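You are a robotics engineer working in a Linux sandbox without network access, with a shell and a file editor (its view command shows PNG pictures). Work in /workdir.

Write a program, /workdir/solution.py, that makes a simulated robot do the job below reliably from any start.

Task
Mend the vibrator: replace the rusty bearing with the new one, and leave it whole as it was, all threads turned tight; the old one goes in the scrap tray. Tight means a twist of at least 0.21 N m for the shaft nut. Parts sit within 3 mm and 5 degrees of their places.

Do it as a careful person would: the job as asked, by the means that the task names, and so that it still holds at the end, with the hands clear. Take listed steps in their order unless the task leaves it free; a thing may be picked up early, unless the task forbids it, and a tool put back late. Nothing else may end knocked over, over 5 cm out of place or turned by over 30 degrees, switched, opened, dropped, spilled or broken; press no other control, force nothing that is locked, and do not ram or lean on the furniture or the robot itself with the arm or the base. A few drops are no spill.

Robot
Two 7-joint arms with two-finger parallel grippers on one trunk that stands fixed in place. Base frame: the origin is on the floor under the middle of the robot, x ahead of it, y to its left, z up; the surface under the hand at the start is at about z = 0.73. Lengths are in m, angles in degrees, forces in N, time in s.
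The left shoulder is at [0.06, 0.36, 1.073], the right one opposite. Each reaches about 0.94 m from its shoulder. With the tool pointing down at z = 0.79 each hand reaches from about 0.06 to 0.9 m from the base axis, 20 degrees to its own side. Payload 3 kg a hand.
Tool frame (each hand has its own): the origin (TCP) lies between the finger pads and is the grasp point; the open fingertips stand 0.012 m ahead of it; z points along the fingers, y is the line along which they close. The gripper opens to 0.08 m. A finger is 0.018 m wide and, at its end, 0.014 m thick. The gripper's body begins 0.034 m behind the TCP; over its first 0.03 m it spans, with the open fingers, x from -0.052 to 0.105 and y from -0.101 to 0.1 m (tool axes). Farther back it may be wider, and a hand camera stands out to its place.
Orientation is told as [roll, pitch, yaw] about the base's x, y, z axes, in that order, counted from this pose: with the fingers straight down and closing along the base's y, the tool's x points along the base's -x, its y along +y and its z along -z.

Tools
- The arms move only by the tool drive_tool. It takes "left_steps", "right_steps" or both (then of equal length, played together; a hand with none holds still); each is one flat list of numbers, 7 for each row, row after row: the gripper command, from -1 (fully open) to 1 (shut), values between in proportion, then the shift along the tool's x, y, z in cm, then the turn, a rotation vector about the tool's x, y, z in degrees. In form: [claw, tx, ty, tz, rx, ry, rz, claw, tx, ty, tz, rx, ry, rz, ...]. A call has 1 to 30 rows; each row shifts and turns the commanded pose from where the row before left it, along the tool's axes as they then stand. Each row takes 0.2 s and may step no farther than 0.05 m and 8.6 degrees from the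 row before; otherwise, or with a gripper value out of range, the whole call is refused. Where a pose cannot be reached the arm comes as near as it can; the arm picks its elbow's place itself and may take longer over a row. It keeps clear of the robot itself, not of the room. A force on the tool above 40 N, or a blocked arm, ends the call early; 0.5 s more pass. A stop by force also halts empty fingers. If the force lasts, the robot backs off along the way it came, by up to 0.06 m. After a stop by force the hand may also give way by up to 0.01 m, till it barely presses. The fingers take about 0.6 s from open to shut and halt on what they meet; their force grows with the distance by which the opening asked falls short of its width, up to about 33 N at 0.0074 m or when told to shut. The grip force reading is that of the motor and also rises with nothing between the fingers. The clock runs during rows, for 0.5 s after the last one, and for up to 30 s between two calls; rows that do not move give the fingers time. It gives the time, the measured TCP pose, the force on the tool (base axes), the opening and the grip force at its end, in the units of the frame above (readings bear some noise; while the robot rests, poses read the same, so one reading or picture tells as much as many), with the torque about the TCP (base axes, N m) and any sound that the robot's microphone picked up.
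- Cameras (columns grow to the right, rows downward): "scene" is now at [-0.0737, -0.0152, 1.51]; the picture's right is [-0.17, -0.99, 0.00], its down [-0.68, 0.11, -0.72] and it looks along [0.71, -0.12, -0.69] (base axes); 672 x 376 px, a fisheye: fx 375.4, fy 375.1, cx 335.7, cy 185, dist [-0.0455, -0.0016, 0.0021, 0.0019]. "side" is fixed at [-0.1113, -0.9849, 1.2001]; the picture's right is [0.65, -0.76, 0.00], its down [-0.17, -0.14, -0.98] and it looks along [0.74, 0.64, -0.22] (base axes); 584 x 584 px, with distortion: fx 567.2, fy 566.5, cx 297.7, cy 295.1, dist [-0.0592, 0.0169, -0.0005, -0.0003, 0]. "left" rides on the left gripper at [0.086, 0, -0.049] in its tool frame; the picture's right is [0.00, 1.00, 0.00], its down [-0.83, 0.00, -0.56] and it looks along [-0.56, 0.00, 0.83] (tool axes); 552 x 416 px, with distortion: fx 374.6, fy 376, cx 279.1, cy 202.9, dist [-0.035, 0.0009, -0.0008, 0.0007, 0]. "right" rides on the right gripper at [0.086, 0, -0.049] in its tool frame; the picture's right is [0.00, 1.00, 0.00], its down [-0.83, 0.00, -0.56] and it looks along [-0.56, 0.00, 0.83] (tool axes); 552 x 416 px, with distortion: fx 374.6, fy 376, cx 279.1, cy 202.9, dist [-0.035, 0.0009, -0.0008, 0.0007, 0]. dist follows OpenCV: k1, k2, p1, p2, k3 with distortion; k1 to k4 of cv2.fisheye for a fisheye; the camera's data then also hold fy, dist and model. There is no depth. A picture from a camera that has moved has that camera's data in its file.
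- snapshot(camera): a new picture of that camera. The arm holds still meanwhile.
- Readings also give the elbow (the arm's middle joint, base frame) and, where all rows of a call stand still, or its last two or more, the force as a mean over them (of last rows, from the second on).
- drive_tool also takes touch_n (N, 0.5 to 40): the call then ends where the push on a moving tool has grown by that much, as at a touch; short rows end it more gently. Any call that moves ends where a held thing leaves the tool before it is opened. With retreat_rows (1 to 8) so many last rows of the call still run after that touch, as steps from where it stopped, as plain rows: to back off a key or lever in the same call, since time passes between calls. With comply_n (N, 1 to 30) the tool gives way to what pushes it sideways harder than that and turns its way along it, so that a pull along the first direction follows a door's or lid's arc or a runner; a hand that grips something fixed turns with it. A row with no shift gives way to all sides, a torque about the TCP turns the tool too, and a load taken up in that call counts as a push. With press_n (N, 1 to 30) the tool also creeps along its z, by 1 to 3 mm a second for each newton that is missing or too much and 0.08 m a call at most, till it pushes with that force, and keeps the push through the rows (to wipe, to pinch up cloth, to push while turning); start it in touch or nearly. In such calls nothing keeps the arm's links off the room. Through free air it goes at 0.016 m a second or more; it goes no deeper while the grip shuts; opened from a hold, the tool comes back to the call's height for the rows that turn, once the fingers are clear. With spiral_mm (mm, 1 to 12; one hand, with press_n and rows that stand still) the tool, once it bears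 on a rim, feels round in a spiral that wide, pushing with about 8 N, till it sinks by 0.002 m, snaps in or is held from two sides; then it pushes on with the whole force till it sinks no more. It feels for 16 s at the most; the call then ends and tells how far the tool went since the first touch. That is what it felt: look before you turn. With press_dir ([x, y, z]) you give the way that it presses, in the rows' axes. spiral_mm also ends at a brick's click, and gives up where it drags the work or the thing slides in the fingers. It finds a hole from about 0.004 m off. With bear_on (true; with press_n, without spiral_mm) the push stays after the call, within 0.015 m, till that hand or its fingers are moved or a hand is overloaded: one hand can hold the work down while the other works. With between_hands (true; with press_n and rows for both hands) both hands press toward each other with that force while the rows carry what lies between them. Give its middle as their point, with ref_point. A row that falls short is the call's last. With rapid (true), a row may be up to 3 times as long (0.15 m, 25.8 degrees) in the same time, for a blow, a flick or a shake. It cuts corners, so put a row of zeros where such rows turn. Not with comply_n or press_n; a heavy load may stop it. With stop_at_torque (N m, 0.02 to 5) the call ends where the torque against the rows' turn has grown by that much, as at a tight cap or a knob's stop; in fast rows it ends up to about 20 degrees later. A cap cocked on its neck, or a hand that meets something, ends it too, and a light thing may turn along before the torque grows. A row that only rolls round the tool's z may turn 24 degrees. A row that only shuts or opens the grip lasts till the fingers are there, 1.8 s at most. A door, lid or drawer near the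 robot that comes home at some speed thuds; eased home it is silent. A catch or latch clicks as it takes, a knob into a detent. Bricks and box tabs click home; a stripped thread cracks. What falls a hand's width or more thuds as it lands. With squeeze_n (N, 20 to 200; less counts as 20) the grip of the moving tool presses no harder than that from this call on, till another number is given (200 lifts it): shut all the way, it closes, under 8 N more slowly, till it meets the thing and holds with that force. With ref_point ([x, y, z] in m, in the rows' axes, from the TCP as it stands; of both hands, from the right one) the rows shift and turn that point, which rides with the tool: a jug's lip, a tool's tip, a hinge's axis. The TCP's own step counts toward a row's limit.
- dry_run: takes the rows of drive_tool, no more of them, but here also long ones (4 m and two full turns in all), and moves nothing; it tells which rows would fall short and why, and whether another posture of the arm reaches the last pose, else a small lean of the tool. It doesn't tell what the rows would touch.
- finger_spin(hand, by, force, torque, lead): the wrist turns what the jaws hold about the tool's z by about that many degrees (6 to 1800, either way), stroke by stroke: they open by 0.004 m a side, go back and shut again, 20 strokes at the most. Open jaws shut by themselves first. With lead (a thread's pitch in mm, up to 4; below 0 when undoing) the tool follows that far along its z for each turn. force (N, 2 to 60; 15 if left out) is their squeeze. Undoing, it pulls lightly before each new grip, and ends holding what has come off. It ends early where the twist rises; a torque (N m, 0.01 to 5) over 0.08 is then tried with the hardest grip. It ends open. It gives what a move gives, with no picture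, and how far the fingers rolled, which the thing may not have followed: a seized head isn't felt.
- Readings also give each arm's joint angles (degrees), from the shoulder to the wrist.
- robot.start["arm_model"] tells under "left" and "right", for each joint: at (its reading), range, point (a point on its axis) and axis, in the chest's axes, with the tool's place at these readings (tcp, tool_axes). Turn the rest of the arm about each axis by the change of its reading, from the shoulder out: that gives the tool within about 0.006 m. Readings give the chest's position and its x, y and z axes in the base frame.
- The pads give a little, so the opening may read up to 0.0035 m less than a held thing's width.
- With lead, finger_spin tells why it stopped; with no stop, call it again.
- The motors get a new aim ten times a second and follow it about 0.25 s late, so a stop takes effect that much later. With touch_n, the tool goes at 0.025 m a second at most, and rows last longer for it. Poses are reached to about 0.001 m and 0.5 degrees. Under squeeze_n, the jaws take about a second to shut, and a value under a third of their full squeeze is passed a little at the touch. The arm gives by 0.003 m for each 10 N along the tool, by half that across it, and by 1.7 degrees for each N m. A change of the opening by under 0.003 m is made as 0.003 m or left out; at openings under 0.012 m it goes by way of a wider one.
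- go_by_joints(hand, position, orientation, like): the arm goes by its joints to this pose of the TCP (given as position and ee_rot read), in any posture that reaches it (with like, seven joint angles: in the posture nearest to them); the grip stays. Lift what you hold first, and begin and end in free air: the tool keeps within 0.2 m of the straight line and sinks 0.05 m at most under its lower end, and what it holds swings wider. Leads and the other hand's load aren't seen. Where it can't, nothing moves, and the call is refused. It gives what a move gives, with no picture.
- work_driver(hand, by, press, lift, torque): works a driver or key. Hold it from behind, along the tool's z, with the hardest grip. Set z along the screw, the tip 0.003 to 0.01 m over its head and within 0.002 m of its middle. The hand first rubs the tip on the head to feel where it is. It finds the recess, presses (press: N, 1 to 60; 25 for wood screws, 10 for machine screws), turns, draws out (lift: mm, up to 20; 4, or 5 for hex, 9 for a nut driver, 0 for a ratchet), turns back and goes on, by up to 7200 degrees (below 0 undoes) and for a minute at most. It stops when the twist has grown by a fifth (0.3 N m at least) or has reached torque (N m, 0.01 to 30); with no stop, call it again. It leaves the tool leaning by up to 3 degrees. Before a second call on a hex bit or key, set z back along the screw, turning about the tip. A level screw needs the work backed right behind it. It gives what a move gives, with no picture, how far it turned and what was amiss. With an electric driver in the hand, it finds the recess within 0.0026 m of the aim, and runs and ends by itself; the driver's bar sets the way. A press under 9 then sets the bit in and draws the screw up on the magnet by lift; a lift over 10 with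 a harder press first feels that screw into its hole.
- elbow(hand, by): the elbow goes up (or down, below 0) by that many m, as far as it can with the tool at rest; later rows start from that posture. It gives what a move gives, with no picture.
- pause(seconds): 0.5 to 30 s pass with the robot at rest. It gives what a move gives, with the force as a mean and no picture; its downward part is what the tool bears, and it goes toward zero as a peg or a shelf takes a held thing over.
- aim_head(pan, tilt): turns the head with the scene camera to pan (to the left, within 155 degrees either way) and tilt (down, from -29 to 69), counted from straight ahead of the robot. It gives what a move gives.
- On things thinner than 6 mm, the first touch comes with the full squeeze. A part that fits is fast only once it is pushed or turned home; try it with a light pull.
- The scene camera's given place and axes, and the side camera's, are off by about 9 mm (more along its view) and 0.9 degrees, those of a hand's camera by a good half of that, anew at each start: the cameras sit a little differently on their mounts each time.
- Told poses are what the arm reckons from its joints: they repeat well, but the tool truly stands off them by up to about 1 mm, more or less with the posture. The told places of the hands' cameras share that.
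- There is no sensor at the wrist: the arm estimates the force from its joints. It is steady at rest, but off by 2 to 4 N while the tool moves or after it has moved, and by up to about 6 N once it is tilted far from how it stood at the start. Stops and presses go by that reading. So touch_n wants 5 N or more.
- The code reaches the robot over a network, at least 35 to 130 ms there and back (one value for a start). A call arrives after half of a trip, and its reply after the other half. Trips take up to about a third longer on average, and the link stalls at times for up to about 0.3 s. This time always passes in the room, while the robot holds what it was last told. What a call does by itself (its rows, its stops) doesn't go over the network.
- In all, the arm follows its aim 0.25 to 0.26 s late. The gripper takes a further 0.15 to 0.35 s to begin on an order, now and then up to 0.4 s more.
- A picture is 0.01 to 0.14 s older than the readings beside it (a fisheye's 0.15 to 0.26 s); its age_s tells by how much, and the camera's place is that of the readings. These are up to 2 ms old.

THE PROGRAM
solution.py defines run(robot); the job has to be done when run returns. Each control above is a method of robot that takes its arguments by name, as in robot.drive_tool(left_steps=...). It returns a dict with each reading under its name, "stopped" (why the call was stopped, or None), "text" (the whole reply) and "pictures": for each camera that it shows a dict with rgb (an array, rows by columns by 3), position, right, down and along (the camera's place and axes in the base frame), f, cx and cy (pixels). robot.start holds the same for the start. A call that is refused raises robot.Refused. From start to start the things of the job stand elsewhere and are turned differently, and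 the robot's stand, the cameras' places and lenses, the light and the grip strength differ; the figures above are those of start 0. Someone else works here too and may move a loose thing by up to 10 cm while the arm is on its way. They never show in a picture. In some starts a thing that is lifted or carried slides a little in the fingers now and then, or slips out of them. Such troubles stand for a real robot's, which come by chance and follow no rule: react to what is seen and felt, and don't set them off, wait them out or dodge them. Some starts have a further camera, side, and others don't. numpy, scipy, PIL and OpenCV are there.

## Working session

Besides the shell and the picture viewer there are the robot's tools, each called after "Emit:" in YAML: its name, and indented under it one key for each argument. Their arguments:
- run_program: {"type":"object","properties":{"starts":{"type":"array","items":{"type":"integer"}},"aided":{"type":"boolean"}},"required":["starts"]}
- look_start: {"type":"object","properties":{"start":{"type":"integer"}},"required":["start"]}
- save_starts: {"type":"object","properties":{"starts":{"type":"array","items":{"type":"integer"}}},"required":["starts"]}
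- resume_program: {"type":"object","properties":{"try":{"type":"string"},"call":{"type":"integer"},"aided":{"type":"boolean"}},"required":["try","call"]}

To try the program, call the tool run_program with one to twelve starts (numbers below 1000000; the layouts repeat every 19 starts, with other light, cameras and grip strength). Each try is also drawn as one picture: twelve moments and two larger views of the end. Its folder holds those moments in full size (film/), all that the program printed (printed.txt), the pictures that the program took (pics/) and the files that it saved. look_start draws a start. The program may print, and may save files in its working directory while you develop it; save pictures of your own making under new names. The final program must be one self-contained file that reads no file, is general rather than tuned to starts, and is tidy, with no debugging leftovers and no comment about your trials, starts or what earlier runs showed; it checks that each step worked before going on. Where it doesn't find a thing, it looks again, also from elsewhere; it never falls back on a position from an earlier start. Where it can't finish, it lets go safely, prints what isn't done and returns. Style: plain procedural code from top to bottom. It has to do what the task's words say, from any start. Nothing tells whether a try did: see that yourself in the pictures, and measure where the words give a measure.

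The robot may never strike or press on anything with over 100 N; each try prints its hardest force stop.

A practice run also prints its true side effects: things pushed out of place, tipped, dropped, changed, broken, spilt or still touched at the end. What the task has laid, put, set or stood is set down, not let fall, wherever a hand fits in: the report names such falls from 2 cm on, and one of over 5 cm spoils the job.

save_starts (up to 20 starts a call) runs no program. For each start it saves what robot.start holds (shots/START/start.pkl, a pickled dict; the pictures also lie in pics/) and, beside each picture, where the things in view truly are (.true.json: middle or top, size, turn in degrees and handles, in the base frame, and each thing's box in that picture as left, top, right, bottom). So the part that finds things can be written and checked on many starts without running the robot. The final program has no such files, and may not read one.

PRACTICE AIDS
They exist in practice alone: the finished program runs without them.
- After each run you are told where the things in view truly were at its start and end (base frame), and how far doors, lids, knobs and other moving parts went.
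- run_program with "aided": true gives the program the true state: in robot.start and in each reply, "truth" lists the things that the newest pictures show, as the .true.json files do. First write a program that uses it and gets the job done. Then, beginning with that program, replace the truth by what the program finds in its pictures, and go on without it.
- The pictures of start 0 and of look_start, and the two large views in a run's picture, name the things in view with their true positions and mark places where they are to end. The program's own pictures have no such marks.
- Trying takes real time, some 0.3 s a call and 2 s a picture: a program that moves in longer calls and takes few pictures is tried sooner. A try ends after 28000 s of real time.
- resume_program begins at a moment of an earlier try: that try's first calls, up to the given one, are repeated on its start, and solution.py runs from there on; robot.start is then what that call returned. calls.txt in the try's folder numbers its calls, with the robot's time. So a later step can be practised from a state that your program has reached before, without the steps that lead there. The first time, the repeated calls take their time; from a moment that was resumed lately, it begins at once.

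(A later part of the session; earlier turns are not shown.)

View /tmp/sc0.png

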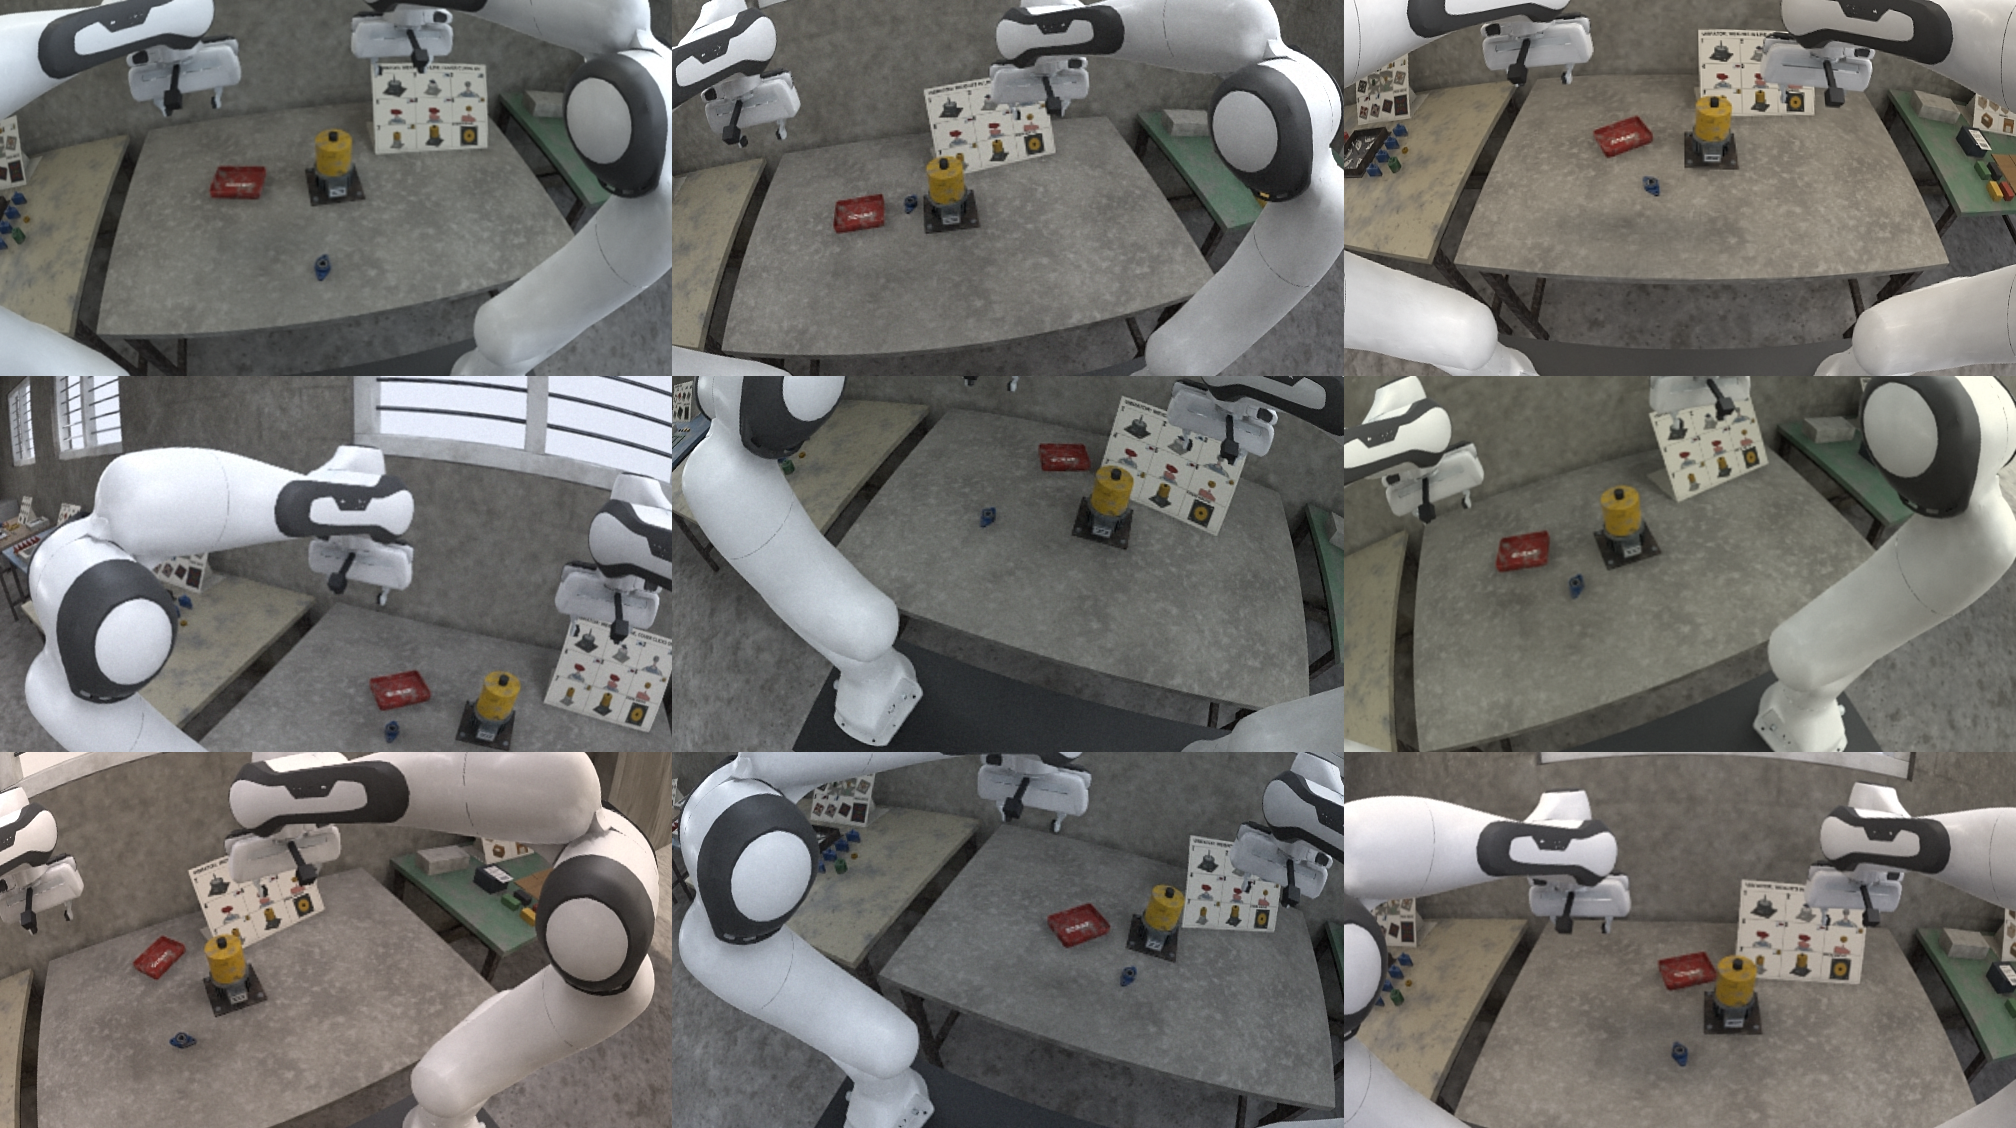

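View /tmp/sc1.png

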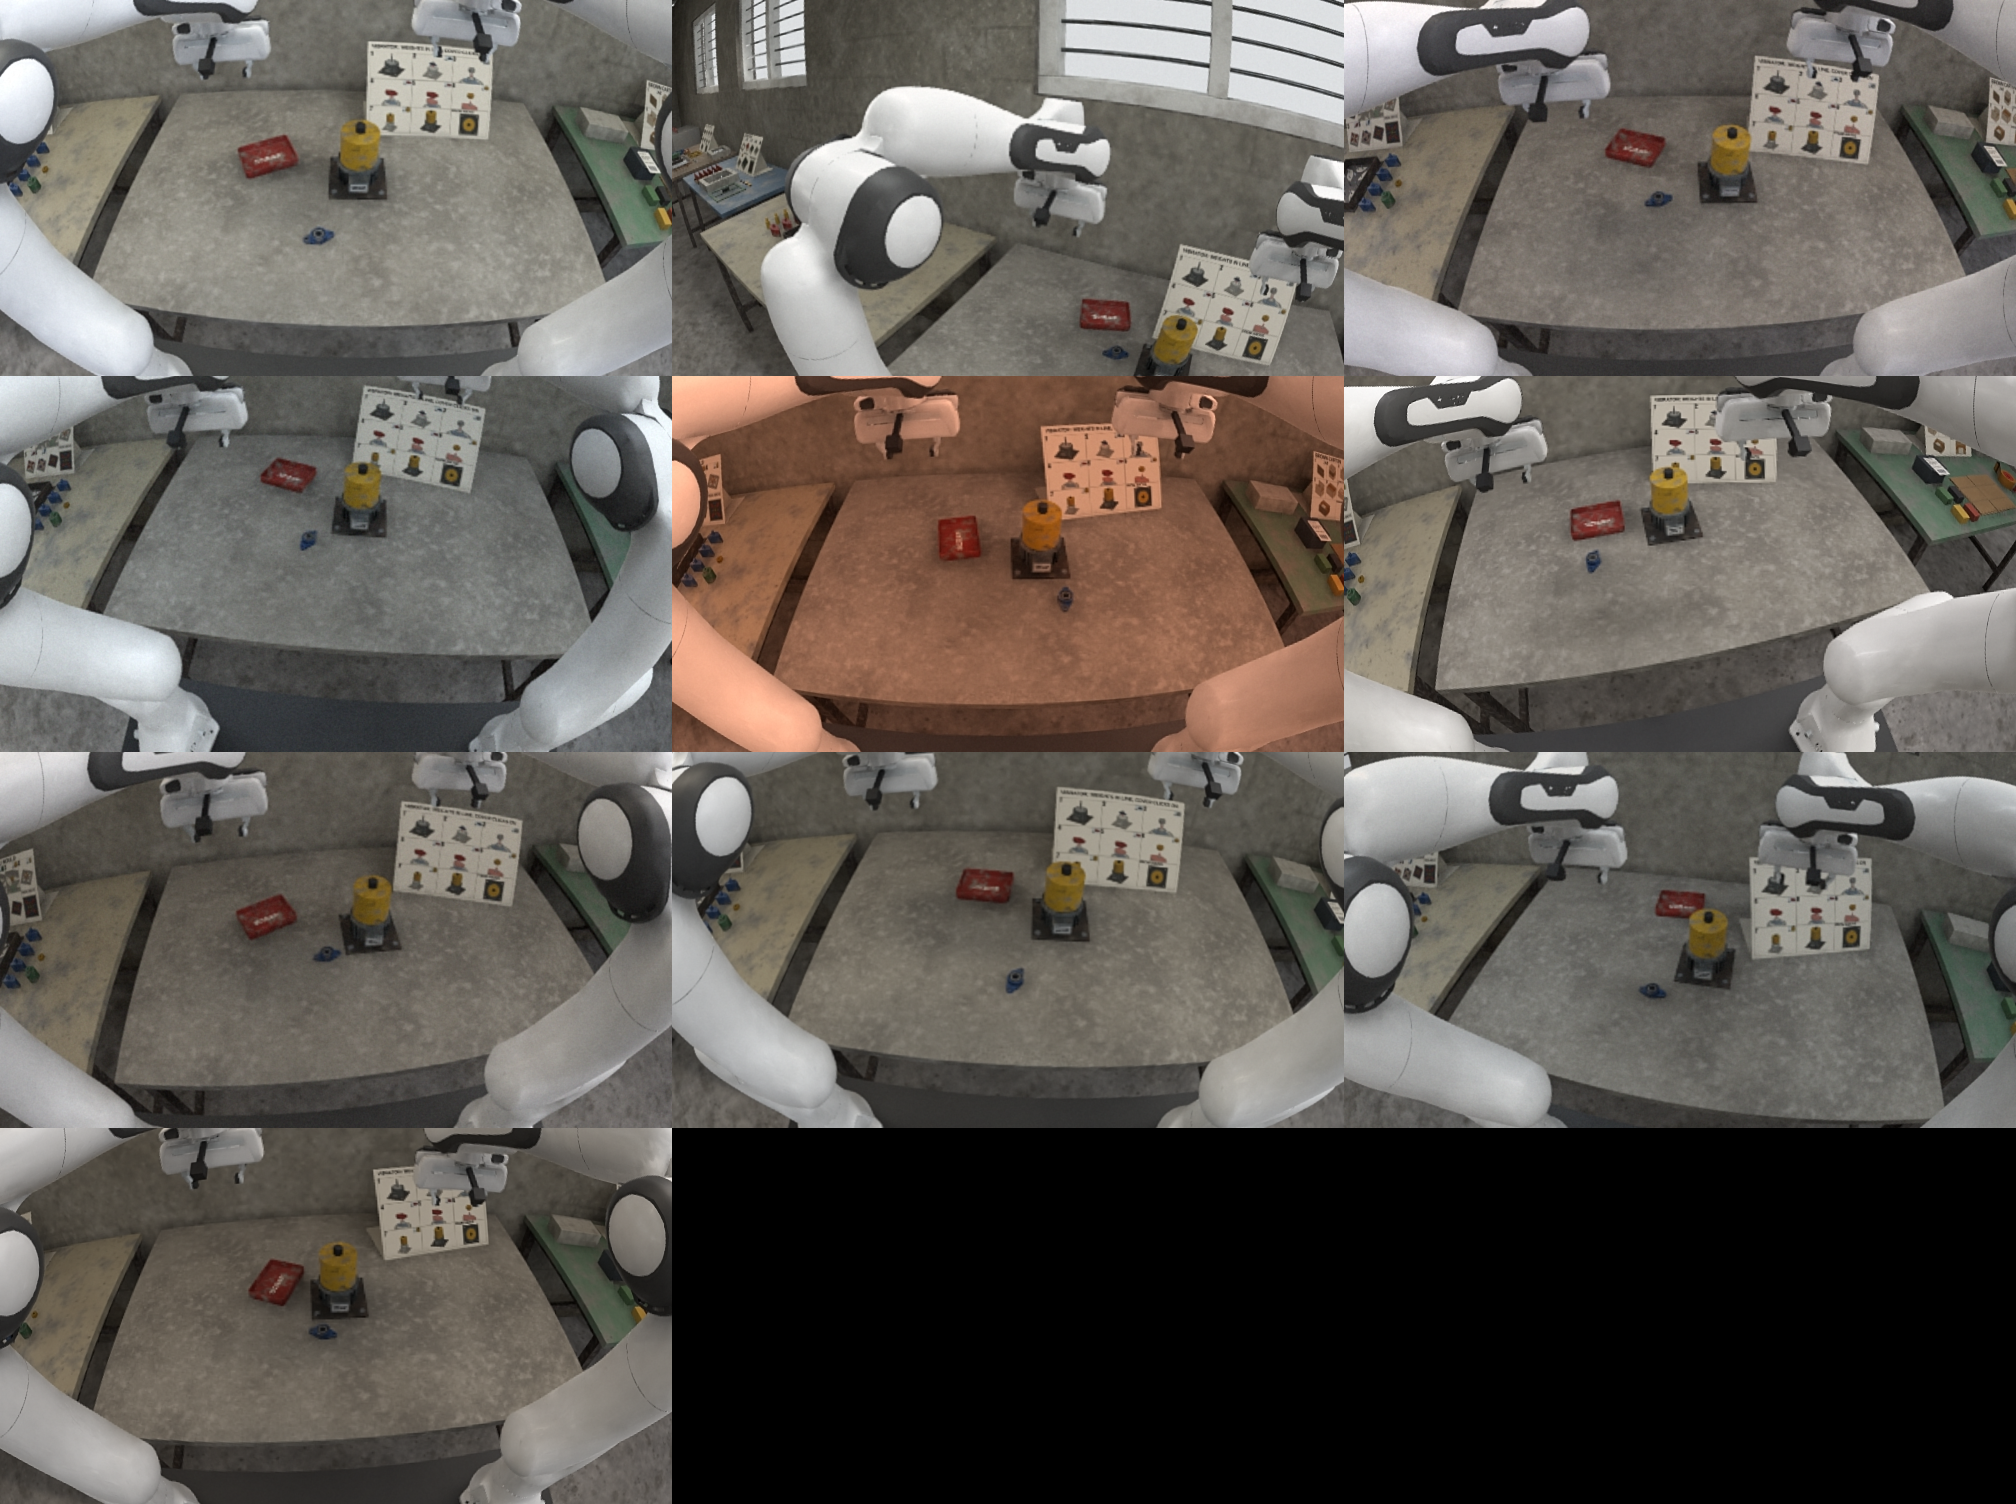

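```bash
mkdir -p /workdir/dev && cd /workdir/dev && cat > lib0.py <<'E'
import numpy as np, cv2, pickle
from scipy.spatial.transform import Rotation as Rot
np.set_printoptions(precision=4, suppress=True, linewidth=160)
R0 = np.diag([-1.0, 1.0, -1.0])
S = {}
def rot(yaw=0, pitch=0, roll=0):
    return Rot.from_euler('xyz', [roll, pitch, yaw], degrees=True).as_matrix() @ R0
def pose(h):
    r = S['r']; e = r[h + '_ee_rot']
    return np.array(r[h + '_position']), rot(e[2], e[1], e[0])
def note(r, tag='', h=None):
    S['r'] = {**S.get('r', {}), **r}
    r = S['r']
    for hh in ([h] if h else []):
        print(f"[{r['time_s']:.1f}] {tag} {hh} p={r[hh+'_position']} e={r[hh+'_ee_rot']} F={r[hh+'_wrist_force']} M={r[hh+'_moment']} o={r[hh+'_opening']} g={r[hh+'_gripper_force']} stop={r['stopped']}")
    return r
def extra(r):
    keys = ('time_s', 'left_', 'right_', 'chest', 'head pan')
    for l in r['text'].split('\n'):
        if not l.startswith(keys): print('    >', l)
def claw(w): return float(np.clip(1 - 2 * w / 0.08, -1, 1))
def rows_to(p0, Ra, p1, Rb, c, step=0.04, turn=8.0):
    rv = Rot.from_matrix(Ra.T @ Rb).as_rotvec()
    n = max(1, int(np.ceil(max(np.linalg.norm(p1 - p0) / step, np.degrees(np.linalg.norm(rv)) / turn))))
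    out = []; R = Ra
    for i in range(n):
        out.append([c, *(R.T @ (p1 - p0) / n * 100), *np.degrees(rv / n)])
        R = R @ Rot.from_rotvec(rv / n).as_matrix()
    return out
def drive(h, rows, tag='', **kw):
    for i in range(0, len(rows), 30):
        r = S['robot'].drive_tool(**{h + '_steps': [float(x) for row in rows[i:i + 30] for x in row]}, **kw)
        note(r, tag, h); extra(r)
        if r['stopped']: break
    return r
def go(h, p, R=None, w=None, step=0.04, settle=1, tag='go', **kw):
    p0, Ra = pose(h)
    if w is not None: S[h + 'c'] = claw(w)
    c = S.get(h + 'c', -1)
    rows = rows_to(p0, Ra, np.array(p, float), Ra if R is None else R, c, step) + [[c, 0, 0, 0, 0, 0, 0]] * settle
    return drive(h, rows, tag, **kw)
def grip(h, w, n=4, **kw):
    S[h + 'c'] = claw(w)
    return drive(h, [[claw(w), 0, 0, 0, 0, 0, 0]] * n, 'grip', **kw)
def snap(c, name):
    r = S['robot'].snapshot(camera=c); note(r)
    pickle.dump({k: v for k, v in r.items()}, open(f'{name}.pkl', 'wb'))
    print('snap', name, c)
    for t in r.get('truth', []) or []: print('      T', t)
    return r['pictures'][c]
def truth(name):
    for t in S['r']['truth']:
        if t['name'] == name: return t
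def begin(robot):
    S['robot'] = robot; note(robot.start)
    for h in ('left', 'right'):
        S[h + 'c'] = 1 if robot.start[h + '_gripper_force'] > 5 else claw(robot.start[h + '_opening'])
def aim(h, target, dist, yaw=0, pitch=0):
    """tool pose that puts target on the camera axis at dist"""
    R = rot(yaw, pitch)
    return np.array(target) - R @ (np.array([0.086, 0, -0.049]) + dist * np.array([-0.5592, 0, 0.829])), R
E
cat > e1.py <<'E'
def run(robot):
    begin(robot)
    print(robot.start['truth'])
    c = np.array(truth('weight cover')['centre'])
    h = 'right'
    go(h, [c[0], c[1], 0.99], rot(0))
    snap(h, 'a0')
    go(h, [c[0], c[1], 0.95], rot(0), w=0.0)
    snap(h, 'a1')
    go(h, [c[0], c[1], 0.92], rot(0), step=0.003, touch_n=6, tag='touchknob')
    go(h, [c[0], c[1], 0.96], rot(0))
    go(h, [c[0], c[1], 0.96], rot(0), w=0.05, settle=3)
    go(h, [c[0], c[1], 0.90], rot(0), step=0.003, touch_n=6, tag='touchtop')
    p, _ = pose(h)
    go(h, p + [0, 0, 0.003])
    grip(h, 0)
    snap(h, 'a2')
    for i in range(8):
        p, _ = pose(h)
        r = drive(h, [[1, 0, 0, -0.2, 0, 0, 0], [1, 0, 0, 0, 0, 0, 0], [1, 0, 0, 0, 0, 0, 0]], 'pull')
    z = p[2]
    go(h, [c[0], c[1], 1.05], rot(0))
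    snap(h, 'a3')
    go(h, [0.5, -0.45, 1.05], rot(0))
    go(h, [0.5, -0.45, 0.86], rot(0))
    go(h, [0.5, -0.45, 0.82], rot(0), step=0.003, touch_n=6, tag='setdown')
    grip(h, 0.08)
    go(h, [0.5, -0.45, 1.0], rot(0))
    for i, (yaw, pitch, d) in enumerate([(0, 0, 0.22), (60, 0, 0.22), (0, -35, 0.2), (45, -35, 0.2), (-45, -35, 0.2), (90, -35, 0.2)]):
        p, R = aim(h, [c[0], c[1], 0.86], d, yaw, 0)
        if pitch:
            R = rot(yaw, pitch)
            p, R = aim(h, [c[0], c[1], 0.85], d + 0.02, yaw, pitch)
        print('view', p)
        go(h, p, R)
        snap(h, f'v{i}')
    snap('side', 'side')
E
cat lib0.py e1.py > ../solution.py
```

```text
(no output)
```

Emit:
run_program:
  starts: [0]
  aided: true

```text
start 0: the program ran to its end; ended at 56 s after 39 calls; force stops 0; side effects: none; picture: runs/002_start0/film.png
truly, at the start (base frame, m): new bearing middle [0.436, -0.072, 0.74], turned -19.0 degrees; weight cover middle [0.73, -0.15, 0.867], turned -90.0 degrees; scrap tray top [0.778, 0.143, 0.734], turned -102.0 degrees
truly, at the end (base frame, m): new bearing middle [0.436, -0.072, 0.74], turned -19.0 degrees; spacer collar middle [0.73, -0.15, 0.843], turned -90.0 degrees; half-moon weight middle [0.718, -0.15, 0.855], turned -90.0 degrees; half-moon weight middle [0.718, -0.15, 0.867], turned -90.0 degrees; shaft nut middle [0.73, -0.15, 0.881], turned -90.0 degrees; weight cover middle [0.5, -0.449, 0.786], turned -90.0 degrees; rusty bearing middle [0.73, -0.15, 0.827], turned -90.0 degrees; scrap tray top [0.778, 0.143, 0.734], turned -102.0 degrees; leaflet middle [0.928, -0.526, 0.863], turned -94.0 degrees; scrap tray middle [0.778, 0.143, 0.745], turned -102.0 degrees
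, 'foot_top_z': [0.837, 0.849]}
      T {'name': 'half-moon weight', 'centre': [0.718, -0.15, 0.855], 'size': [0.076, 0.053, 0.012], 'yaw': -90.0, 'tilt': 0, 'foot_top_z': [0.849, 0.861]}
      T {'name': 'half-moon weight', 'centre': [0.718, -0.15, 0.867], 'size': [0.076, 0.053, 0.012], 'yaw': -90.0, 'tilt': 0, 'foot_top_z': [0.861, 0.873]}
      T {'name': 'shaft nut', 'centre': [0.73, -0.15, 0.881], 'size': [0.03, 0.03, 0.016], 'yaw': -90.0, 'tilt': 0, 'foot_top_z': [0.873, 0.889]}
      T {'name': 'weight cover', 'centre': [0.5, -0.449, 0.786], 'size': [0.102, 0.102, 0.113], 'yaw': -90.0, 'tilt': 0, 'foot_top_z': [0.73, 0.843]}
      T {'name': 'rusty bearing', 'centre': [0.73, -0.15, 0.827], 'size': [0.08, 0.042, 0.02], 'yaw': -90.0, 'tilt': 0, 'foot_top_z': [0.817, 0.837]}
      T {'name': 'scrap tray', 'top': [0.778, 0.143, 0.734], 'size': [0.148, 0.108], 'yaw': -102.0}
      T {'name': 'leaflet', 'centre': [0.928, -0.526, 0.863], 'size': [0.42, 0.193, 0.265], 'yaw': -94.0, 'tilt': 0, 'foot_top_z': [0.73, 0.995]}
snap side side
      T {'name': 'new bearing', 'centre': [0.436, -0.072, 0.74], 'size': [0.08, 0.042, 0.02], 'yaw': -19.0, 'tilt': 0, 'foot_top_z': [0.73, 0.75]}
      T {'name': 'spacer collar', 'centre': [0.73, -0.15, 0.843], 'size': [0.028, 0.028, 0.012], 'yaw': -90.0, 'tilt': 0, 'foot_top_z': [0.837, 0.849]}
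      T {'name': 'half-moon weight', 'centre': [0.718, -0.15, 0.855], 'size': [0.076, 0.053, 0.012], 'yaw': -90.0, 'tilt': 0, 'foot_top_z': [0.849, 0.861]}
      T {'name': 'half-moon weight', 'centre': [0.718, -0.15, 0.867], 'size': [0.076, 0.053, 0.012], 'yaw': -90.0, 'tilt': 0, 'foot_top_z': [0.861, 0.873]}
      T {'name': 'shaft nut', 'centre': [0.73, -0.15, 0.881], 'size': [0.03, 0.03, 0.016], 'yaw': -90.0, 'tilt': 0, 'foot_top_z': [0.873, 0.889]}
      T {'name': 'weight cover', 'centre': [0.5, -0.449, 0.786], 'size': [0.102, 0.102, 0.113], 'yaw': -90.0, 'tilt': 0, 'foot_top_z': [0.73, 0.843]}
      T {'name': 'rusty bearing', 'centre': [0.73, -0.15, 0.827], 'size': [0.08, 0.042, 0.02], 'yaw': -90.0, 'tilt': 0, 'foot_top_z': [0.817, 0.837]}
      T {'name': 'scrap tray', 'top': [0.778, 0.143, 0.734], 'size': [0.148, 0.108], 'yaw': -102.0}
      T {'name': 'leaflet', 'centre': [0.928, -0.526, 0.863], 'size': [0.42, 0.193, 0.265], 'yaw': -94.0, 'tilt': 0, 'foot_top_z': [0.73, 0.995]}
      T {'name': 'scrap tray', 'centre': [0.778, 0.143, 0.745], 'size': [0.16, 0.12, 0.03], 'yaw': -102.0, 'tilt': 0, 'foot_top_z': [0.73, 0.76]}
```

```bash
cd /workdir; ls runs/002_start0 runs/002_start0/pics; grep -v '^      T' runs/002_start0/printed.txt; cat runs/002_start0/calls.txt | head -50
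```

```text
runs/002_start0:
a0.pkl
a1.pkl
a2.pkl
a3.pkl
calls.txt
film
film.png
pics
printed.txt
side.pkl
solution.py
v0.pkl
v1.pkl
v2.pkl
v3.pkl
v4.pkl
v5.pkl

runs/002_start0/pics:
000_left.json
000_left.png
000_right.json
000_right.png
000_scene.json
000_scene.png
000_side.json
000_side.png
002_right.json
002_right.png
004_right.json
004_right.png
013_right.json
013_right.png
025_right.json
025_right.png
034_right.json
034_right.png
037_right.json
037_right.png
039_right.json
039_right.png
041_right.json
041_right.png
044_right.json
044_right.png
047_right.json
047_right.png
048_side.json
048_side.png
[{'name': 'new bearing', 'centre': [0.436, -0.072, 0.74], 'size': [0.08, 0.042, 0.02], 'yaw': -19.0, 'tilt': 0, 'foot_top_z': [0.73, 0.75]}, {'name': 'weight cover', 'centre': [0.73, -0.15, 0.867], 'size': [0.102, 0.102, 0.113], 'yaw': -90.0, 'tilt': 0, 'foot_top_z': [0.81, 0.923]}, {'name': 'scrap tray', 'top': [0.778, 0.143, 0.734], 'size': [0.148, 0.108], 'yaw': -102.0}]
[2.4] go right p=[0.7296, -0.1496, 0.9894] e=[0.0, 0.1, 0.0] F=[-0.5, 0.4, -2.3] M=[-0.15, -0.05, -0.01] o=0.08 g=0.0 stop=None
    > right joints allow a turn about the tool's z of: [110.0, -250.0]
snap a0 right
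[4.0] go right p=[0.7306, -0.1499, 0.95] e=[-0.1, -0.2, 0.0] F=[0.1, -0.7, -0.1] M=[0.1, 0.0, 0.06] o=0.0 g=25.5 stop=None
    > right joints allow a turn about the tool's z of: [110.0, -250.0]
snap a1 right
[6.3] touchknob right p=[0.7294, -0.1501, 0.9357] e=[-0.1, -0.1, 0.0] F=[-0.4, -0.1, -0.3] M=[0.16, -0.09, 0.11] o=0.0 g=25.8 stop=stopped in row 8 (right hand): the force on the tool changed by as much as was asked; the commanded pose now lies on the row's line, as far along as the tool got
    > right joints allow a turn about the tool's z of: [110.0, -250.0]
    > stopped in row 8 (right hand): the force on the tool changed by as much as was asked; the commanded pose now lies on the row's line, as far along as the tool got
[7.3] go right p=[0.7304, -0.1504, 0.9596] e=[0.4, 0.3, 0.0] F=[-2.5, -0.2, -0.8] M=[-0.06, -0.34, 0.11] o=0.0 g=25.8 stop=None
    > right joints allow a turn about the tool's z of: [110.0, -250.0]
[8.7] go right p=[0.7302, -0.1498, 0.9601] e=[-0.1, -0.2, 0.0] F=[-0.6, 0.2, 1.0] M=[-0.15, -0.05, 0.04] o=0.0501 g=0.1 stop=None
    > right joints allow a turn about the tool's z of: [110.0, -250.0]
[13.0] touchtop right p=[0.7297, -0.1496, 0.9137] e=[-0.1, -0.2, 0.0] F=[-0.3, -1.0, 1.9] M=[0.1, -0.07, 0.06] o=0.0501 g=0.2 stop=stopped in row 19 (right hand): the force on the tool changed by as much as was asked; the commanded pose now lies on the row's line, as far along as the tool got
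    > right joints allow a turn about the tool's z of: [120.0, -250.0]
    > stopped in row 19 (right hand): the force on the tool changed by as much as was asked; the commanded pose now lies on the row's line, as far along as the tool got
[14.0] go right p=[0.7295, -0.1495, 0.917] e=[-0.1, -0.2, 0.0] F=[-0.6, 0.2, 0.5] M=[-0.07, -0.1, -0.04] o=0.0501 g=0.1 stop=None
    > right joints allow a turn about the tool's z of: [110.0, -250.0]
[15.8] grip right p=[0.7296, -0.1496, 0.917] e=[-0.1, -0.2, 0.0] F=[-0.6, 0.1, 0.6] M=[-0.06, -0.09, -0.01] o=0.0251 g=33.1 stop=None
    > right joints allow a turn about the tool's z of: [110.0, -250.0]
snap a2 right
[17.1] pull right p=[0.7296, -0.1496, 0.917] e=[-0.1, -0.2, 0.0] F=[-0.3, 0.3, -2.0] M=[-0.07, -0.12, -0.06] o=0.0251 g=32.6 stop=None
    > right joints allow a turn about the tool's z of: [110.0, -250.0]
[18.3] pull right p=[0.7296, -0.1496, 0.917] e=[-0.1, -0.2, 0.0] F=[-0.5, 0.7, -7.6] M=[-0.1, -0.15, -0.1] o=0.0251 g=32.7 stop=None
    > right joints allow a turn about the tool's z of: [110.0, -250.0]
[19.5] pull right p=[0.7296, -0.1496, 0.917] e=[-0.1, -0.2, 0.0] F=[-0.6, 0.9, -13.4] M=[-0.04, -0.13, -0.01] o=0.0251 g=32.5 stop=None
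    > right joints allow a turn about the tool's z of: [110.0, -250.0]
[20.7] pull right p=[0.7296, -0.1496, 0.917] e=[-0.1, -0.2, 0.0] F=[-0.9, 1.1, -19.3] M=[-0.06, -0.12, 0.02] o=0.0251 g=33.0 stop=None
    > right joints allow a turn about the tool's z of: [110.0, -250.0]
[21.9] pull right p=[0.7296, -0.1496, 0.917] e=[-0.1, -0.1, 0.0] F=[-0.6, 1.4, -23.0] M=[-0.06, -0.12, -0.03] o=0.0251 g=32.9 stop=None
    > right joints allow a turn about the tool's z of: [110.0, -250.0]
[23.1] pull right p=[0.7303, -0.1493, 0.9287] e=[-0.2, 0.0, 0.0] F=[-1.8, -0.4, -2.4] M=[0.11, -0.27, 0.1] o=0.0251 g=32.7 stop=None
    > right joints allow a turn about the tool's z of: [110.0, -250.0]
    > heard: pop
[24.3] pull right p=[0.7301, -0.1497, 0.9301] e=[-0.3, 0.0, 0.0] F=[-2.3, -0.1, -2.7] M=[0.04, -0.31, 0.05] o=0.0251 g=33.2 stop=None
    > right joints allow a turn about the tool's z of: [110.0, -250.0]
[25.5] pull right p=[0.7302, -0.1497, 0.9326] e=[-0.3, 0.0, 0.0] F=[-1.2, 0.3, -4.1] M=[-0.02, -0.14, -0.06] o=0.0251 g=33.7 stop=None
    > right joints allow a turn about the tool's z of: [110.0, -250.0]
[26.9] go right p=[0.7294, -0.1506, 1.0504] e=[0.2, 0.0, 0.1] F=[-0.9, 0.1, -3.1] M=[-0.07, -0.07, -0.06] o=0.0251 g=32.8 stop=None
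    > right joints allow a turn about the tool's z of: [100.0, -240.0]
snap a3 right
[29.9] go right p=[0.4991, -0.4497, 1.0501] e=[-0.2, 0.0, 0.0] F=[-0.4, 0.9, -4.1] M=[-0.03, 0.04, -0.02] o=0.0251 g=32.6 stop=None
    > right joints allow a turn about the tool's z of: [130.0, -240.0]
[31.7] go right p=[0.5004, -0.4493, 0.8596] e=[-0.2, 0.0, 0.0] F=[-0.5, -0.8, -1.7] M=[0.05, -0.17, 0.17] o=0.0251 g=33.3 stop=None
    > right joints allow a turn about the tool's z of: [130.0, -200.0]
[34.3] setdown right p=[0.5006, -0.4495, 0.8376] e=[0.3, 0.0, 0.0] F=[0.2, -0.8, -1.6] M=[0.01, -0.06, 0.21] o=0.0251 g=33.3 stop=stopped in row 10 (right hand): the force on the tool changed by as much as was asked; the commanded pose now lies on the row's line, as far along as the tool got
    > right joints allow a turn about the tool's z of: [140.0, -240.0]
    > stopped in row 10 (right hand): the force on the tool changed by as much as was asked; the commanded pose now lies on the row's line, as far along as the tool got
[36.5] grip right p=[0.5007, -0.4495, 0.8376] e=[0.3, -0.1, 0.0] F=[0.2, -0.9, 0.8] M=[0.05, -0.07, 0.22] o=0.08 g=0.0 stop=None
    > right joints allow a turn about the tool's z of: [140.0, -240.0]
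[38.3] go right p=[0.5002, -0.4497, 0.9995] e=[-0.2, 0.2, 0.1] F=[-0.6, 1.0, 0.4] M=[-0.12, -0.03, -0.08] o=0.08 g=0.0 stop=None
    > right joints allow a turn about the tool's z of: [130.0, -200.0]
view [ 0.693  -0.15    0.9934]
[41.1] go right p=[0.6942, -0.1502, 0.9944] e=[0.1, -0.1, 0.0] F=[-0.1, -0.2, 1.1] M=[-0.1, -0.08, 0.05] o=0.08 g=0.1 stop=None
    > right joints allow a turn about the tool's z of: [100.0, -250.0]
snap v0 right
view [ 0.7115 -0.1821  0.9934]
[43.6] go right p=[0.7115, -0.1819, 0.9935] e=[0.0, 0.0, 59.8] F=[-2.4, 0.5, -0.7] M=[-0.2, -0.22, -0.05] o=0.08 g=0.0 stop=None
    > right joints allow a turn about the tool's z of: [170.0, -190.0]
snap v1 right
view [ 0.6232 -0.15    0.938 ]
[46.2] go right p=[0.623, -0.1494, 0.9379] e=[0.1, -35.0, 0.0] F=[0.4, -2.2, -1.0] M=[0.38, 0.06, 0.19] o=0.08 g=0.0 stop=None
    > right joints allow a turn about the tool's z of: [150.0, -290.0]
snap v2 right
view [ 0.6545 -0.2255  0.938 ]
[48.5] go right p=[0.6539, -0.2264, 0.9383] e=[-0.2, -35.1, 45.0] F=[0.0, -1.3, -2.2] M=[0.28, -0.04, -0.01] o=0.08 g=0.0 stop=None
    > right joints allow a turn about the tool's z of: [200.0, -220.0]
snap v3 right
view [ 0.6545 -0.0745  0.938 ]
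[51.8] go right p=[0.6545, -0.0742, 0.9381] e=[0.0, -34.7, -45.1] F=[0.1, -2.2, -2.1] M=[0.18, -0.13, 0.11] o=0.08 g=0.0 stop=None
    > right joints allow a turn about the tool's z of: [70.0, -320.0]
snap v4 right
view [ 0.73   -0.2568  0.938 ]
[56.2] go right p=[0.7305, -0.2567, 0.9381] e=[0.1, -34.9, 90.1] F=[0.2, 1.3, 0.1] M=[-0.13, 0.03, 0.01] o=0.08 g=0.1 stop=None
    > right joints allow a turn about the tool's z of: [220.0, -150.0]
snap v5 right
snap side side
1 2.4 s drive_tool
2 2.5 s snapshot
3 4.0 s drive_tool
4 4.1 s snapshot
5 6.3 s drive_tool
6 7.3 s drive_tool
7 8.7 s drive_tool
8 13.0 s drive_tool
9 14.0 s drive_tool
10 15.8 s drive_tool
11 15.9 s snapshot
12 17.1 s drive_tool
13 18.3 s drive_tool
14 19.5 s drive_tool
15 20.7 s drive_tool
16 21.9 s drive_tool
17 23.1 s drive_tool
18 24.3 s drive_tool
19 25.5 s drive_tool
20 26.9 s drive_tool
21 26.9 s snapshot
22 29.9 s drive_tool
23 31.7 s drive_tool
24 34.3 s drive_tool
25 36.5 s drive_tool
26 38.3 s drive_tool
27 41.1 s drive_tool
28 41.2 s snapshot
29 43.6 s drive_tool
30 43.6 s snapshot
31 46.2 s drive_tool
32 46.3 s snapshot
33 48.5 s drive_tool
34 48.6 s snapshot
35 51.8 s drive_tool
36 52.0 s snapshot
37 56.2 s drive_tool
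38 56.3 s snapshot
39 56.4 s snapshot
```

View /workdir/runs/002_start0/film.png

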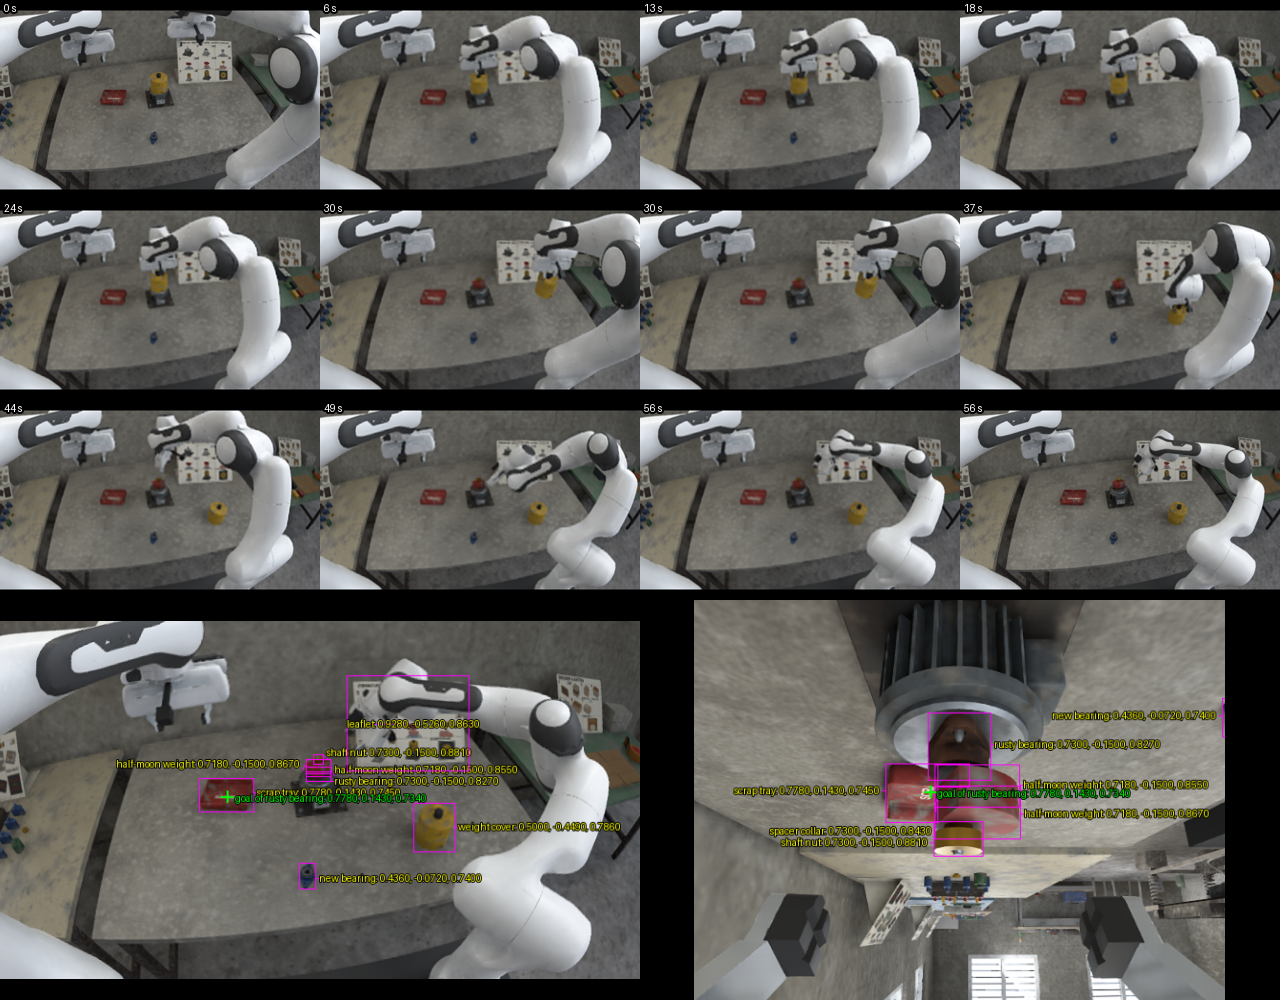

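```bash
cd /workdir; cat > dev/mont.py <<'E'
import sys,pickle,numpy as np,cv2
from PIL import Image
out=sys.argv[1]; cols=int(sys.argv[2]); sc=float(sys.argv[3]); ims=[]
for f in sys.argv[4:]:
    if f.endswith('.pkl'):
        d=pickle.load(open(f,'rb')); im=list(d['pictures'].values())[0]['rgb'] if 'pictures' in d else d['rgb']
    else: im=np.array(Image.open(f).convert('RGB'))
    im=cv2.resize(im,None,fx=sc,fy=sc,interpolation=cv2.INTER_CUBIC).copy()
    cv2.putText(im,'/'.join(f.split('/')[-3:]).replace('runs/','').replace('pics/',''),(4,14),0,0.45,(0,255,0),1); ims.append(im)
h=max(i.shape[0] for i in ims); w=max(i.shape[1] for i in ims)
W=np.zeros((h*((len(ims)+cols-1)//cols),w*cols,3),np.uint8)
for i,im in enumerate(ims): W[h*(i//cols):h*(i//cols)+im.shape[0],w*(i%cols):w*(i%cols)+im.shape[1]]=im
Image.fromarray(W).save(out)
E
cd runs/002_start0; python ../../dev/mont.py /tmp/a.png 3 1.2 v?.pkl; python ../../dev/mont.py /tmp/b.png 2 1.2 a?.pkl; cat pics/034_right.json
```

```text
{"position": [0.6088, -0.1499, 1.0435], "right": [0.0008, 1.0, 0.0026], "down": [0.8266, -0.0021, 0.5628], "along": [0.5628, 0.0016, -0.8266], "f": 374.6, "cx": 279.1, "cy": 202.9, "fy": 376.0, "dist": [-0.035, 0.0009, -0.0008, 0.0007, 0], "model": "radial", "age_s": 0.065}
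```

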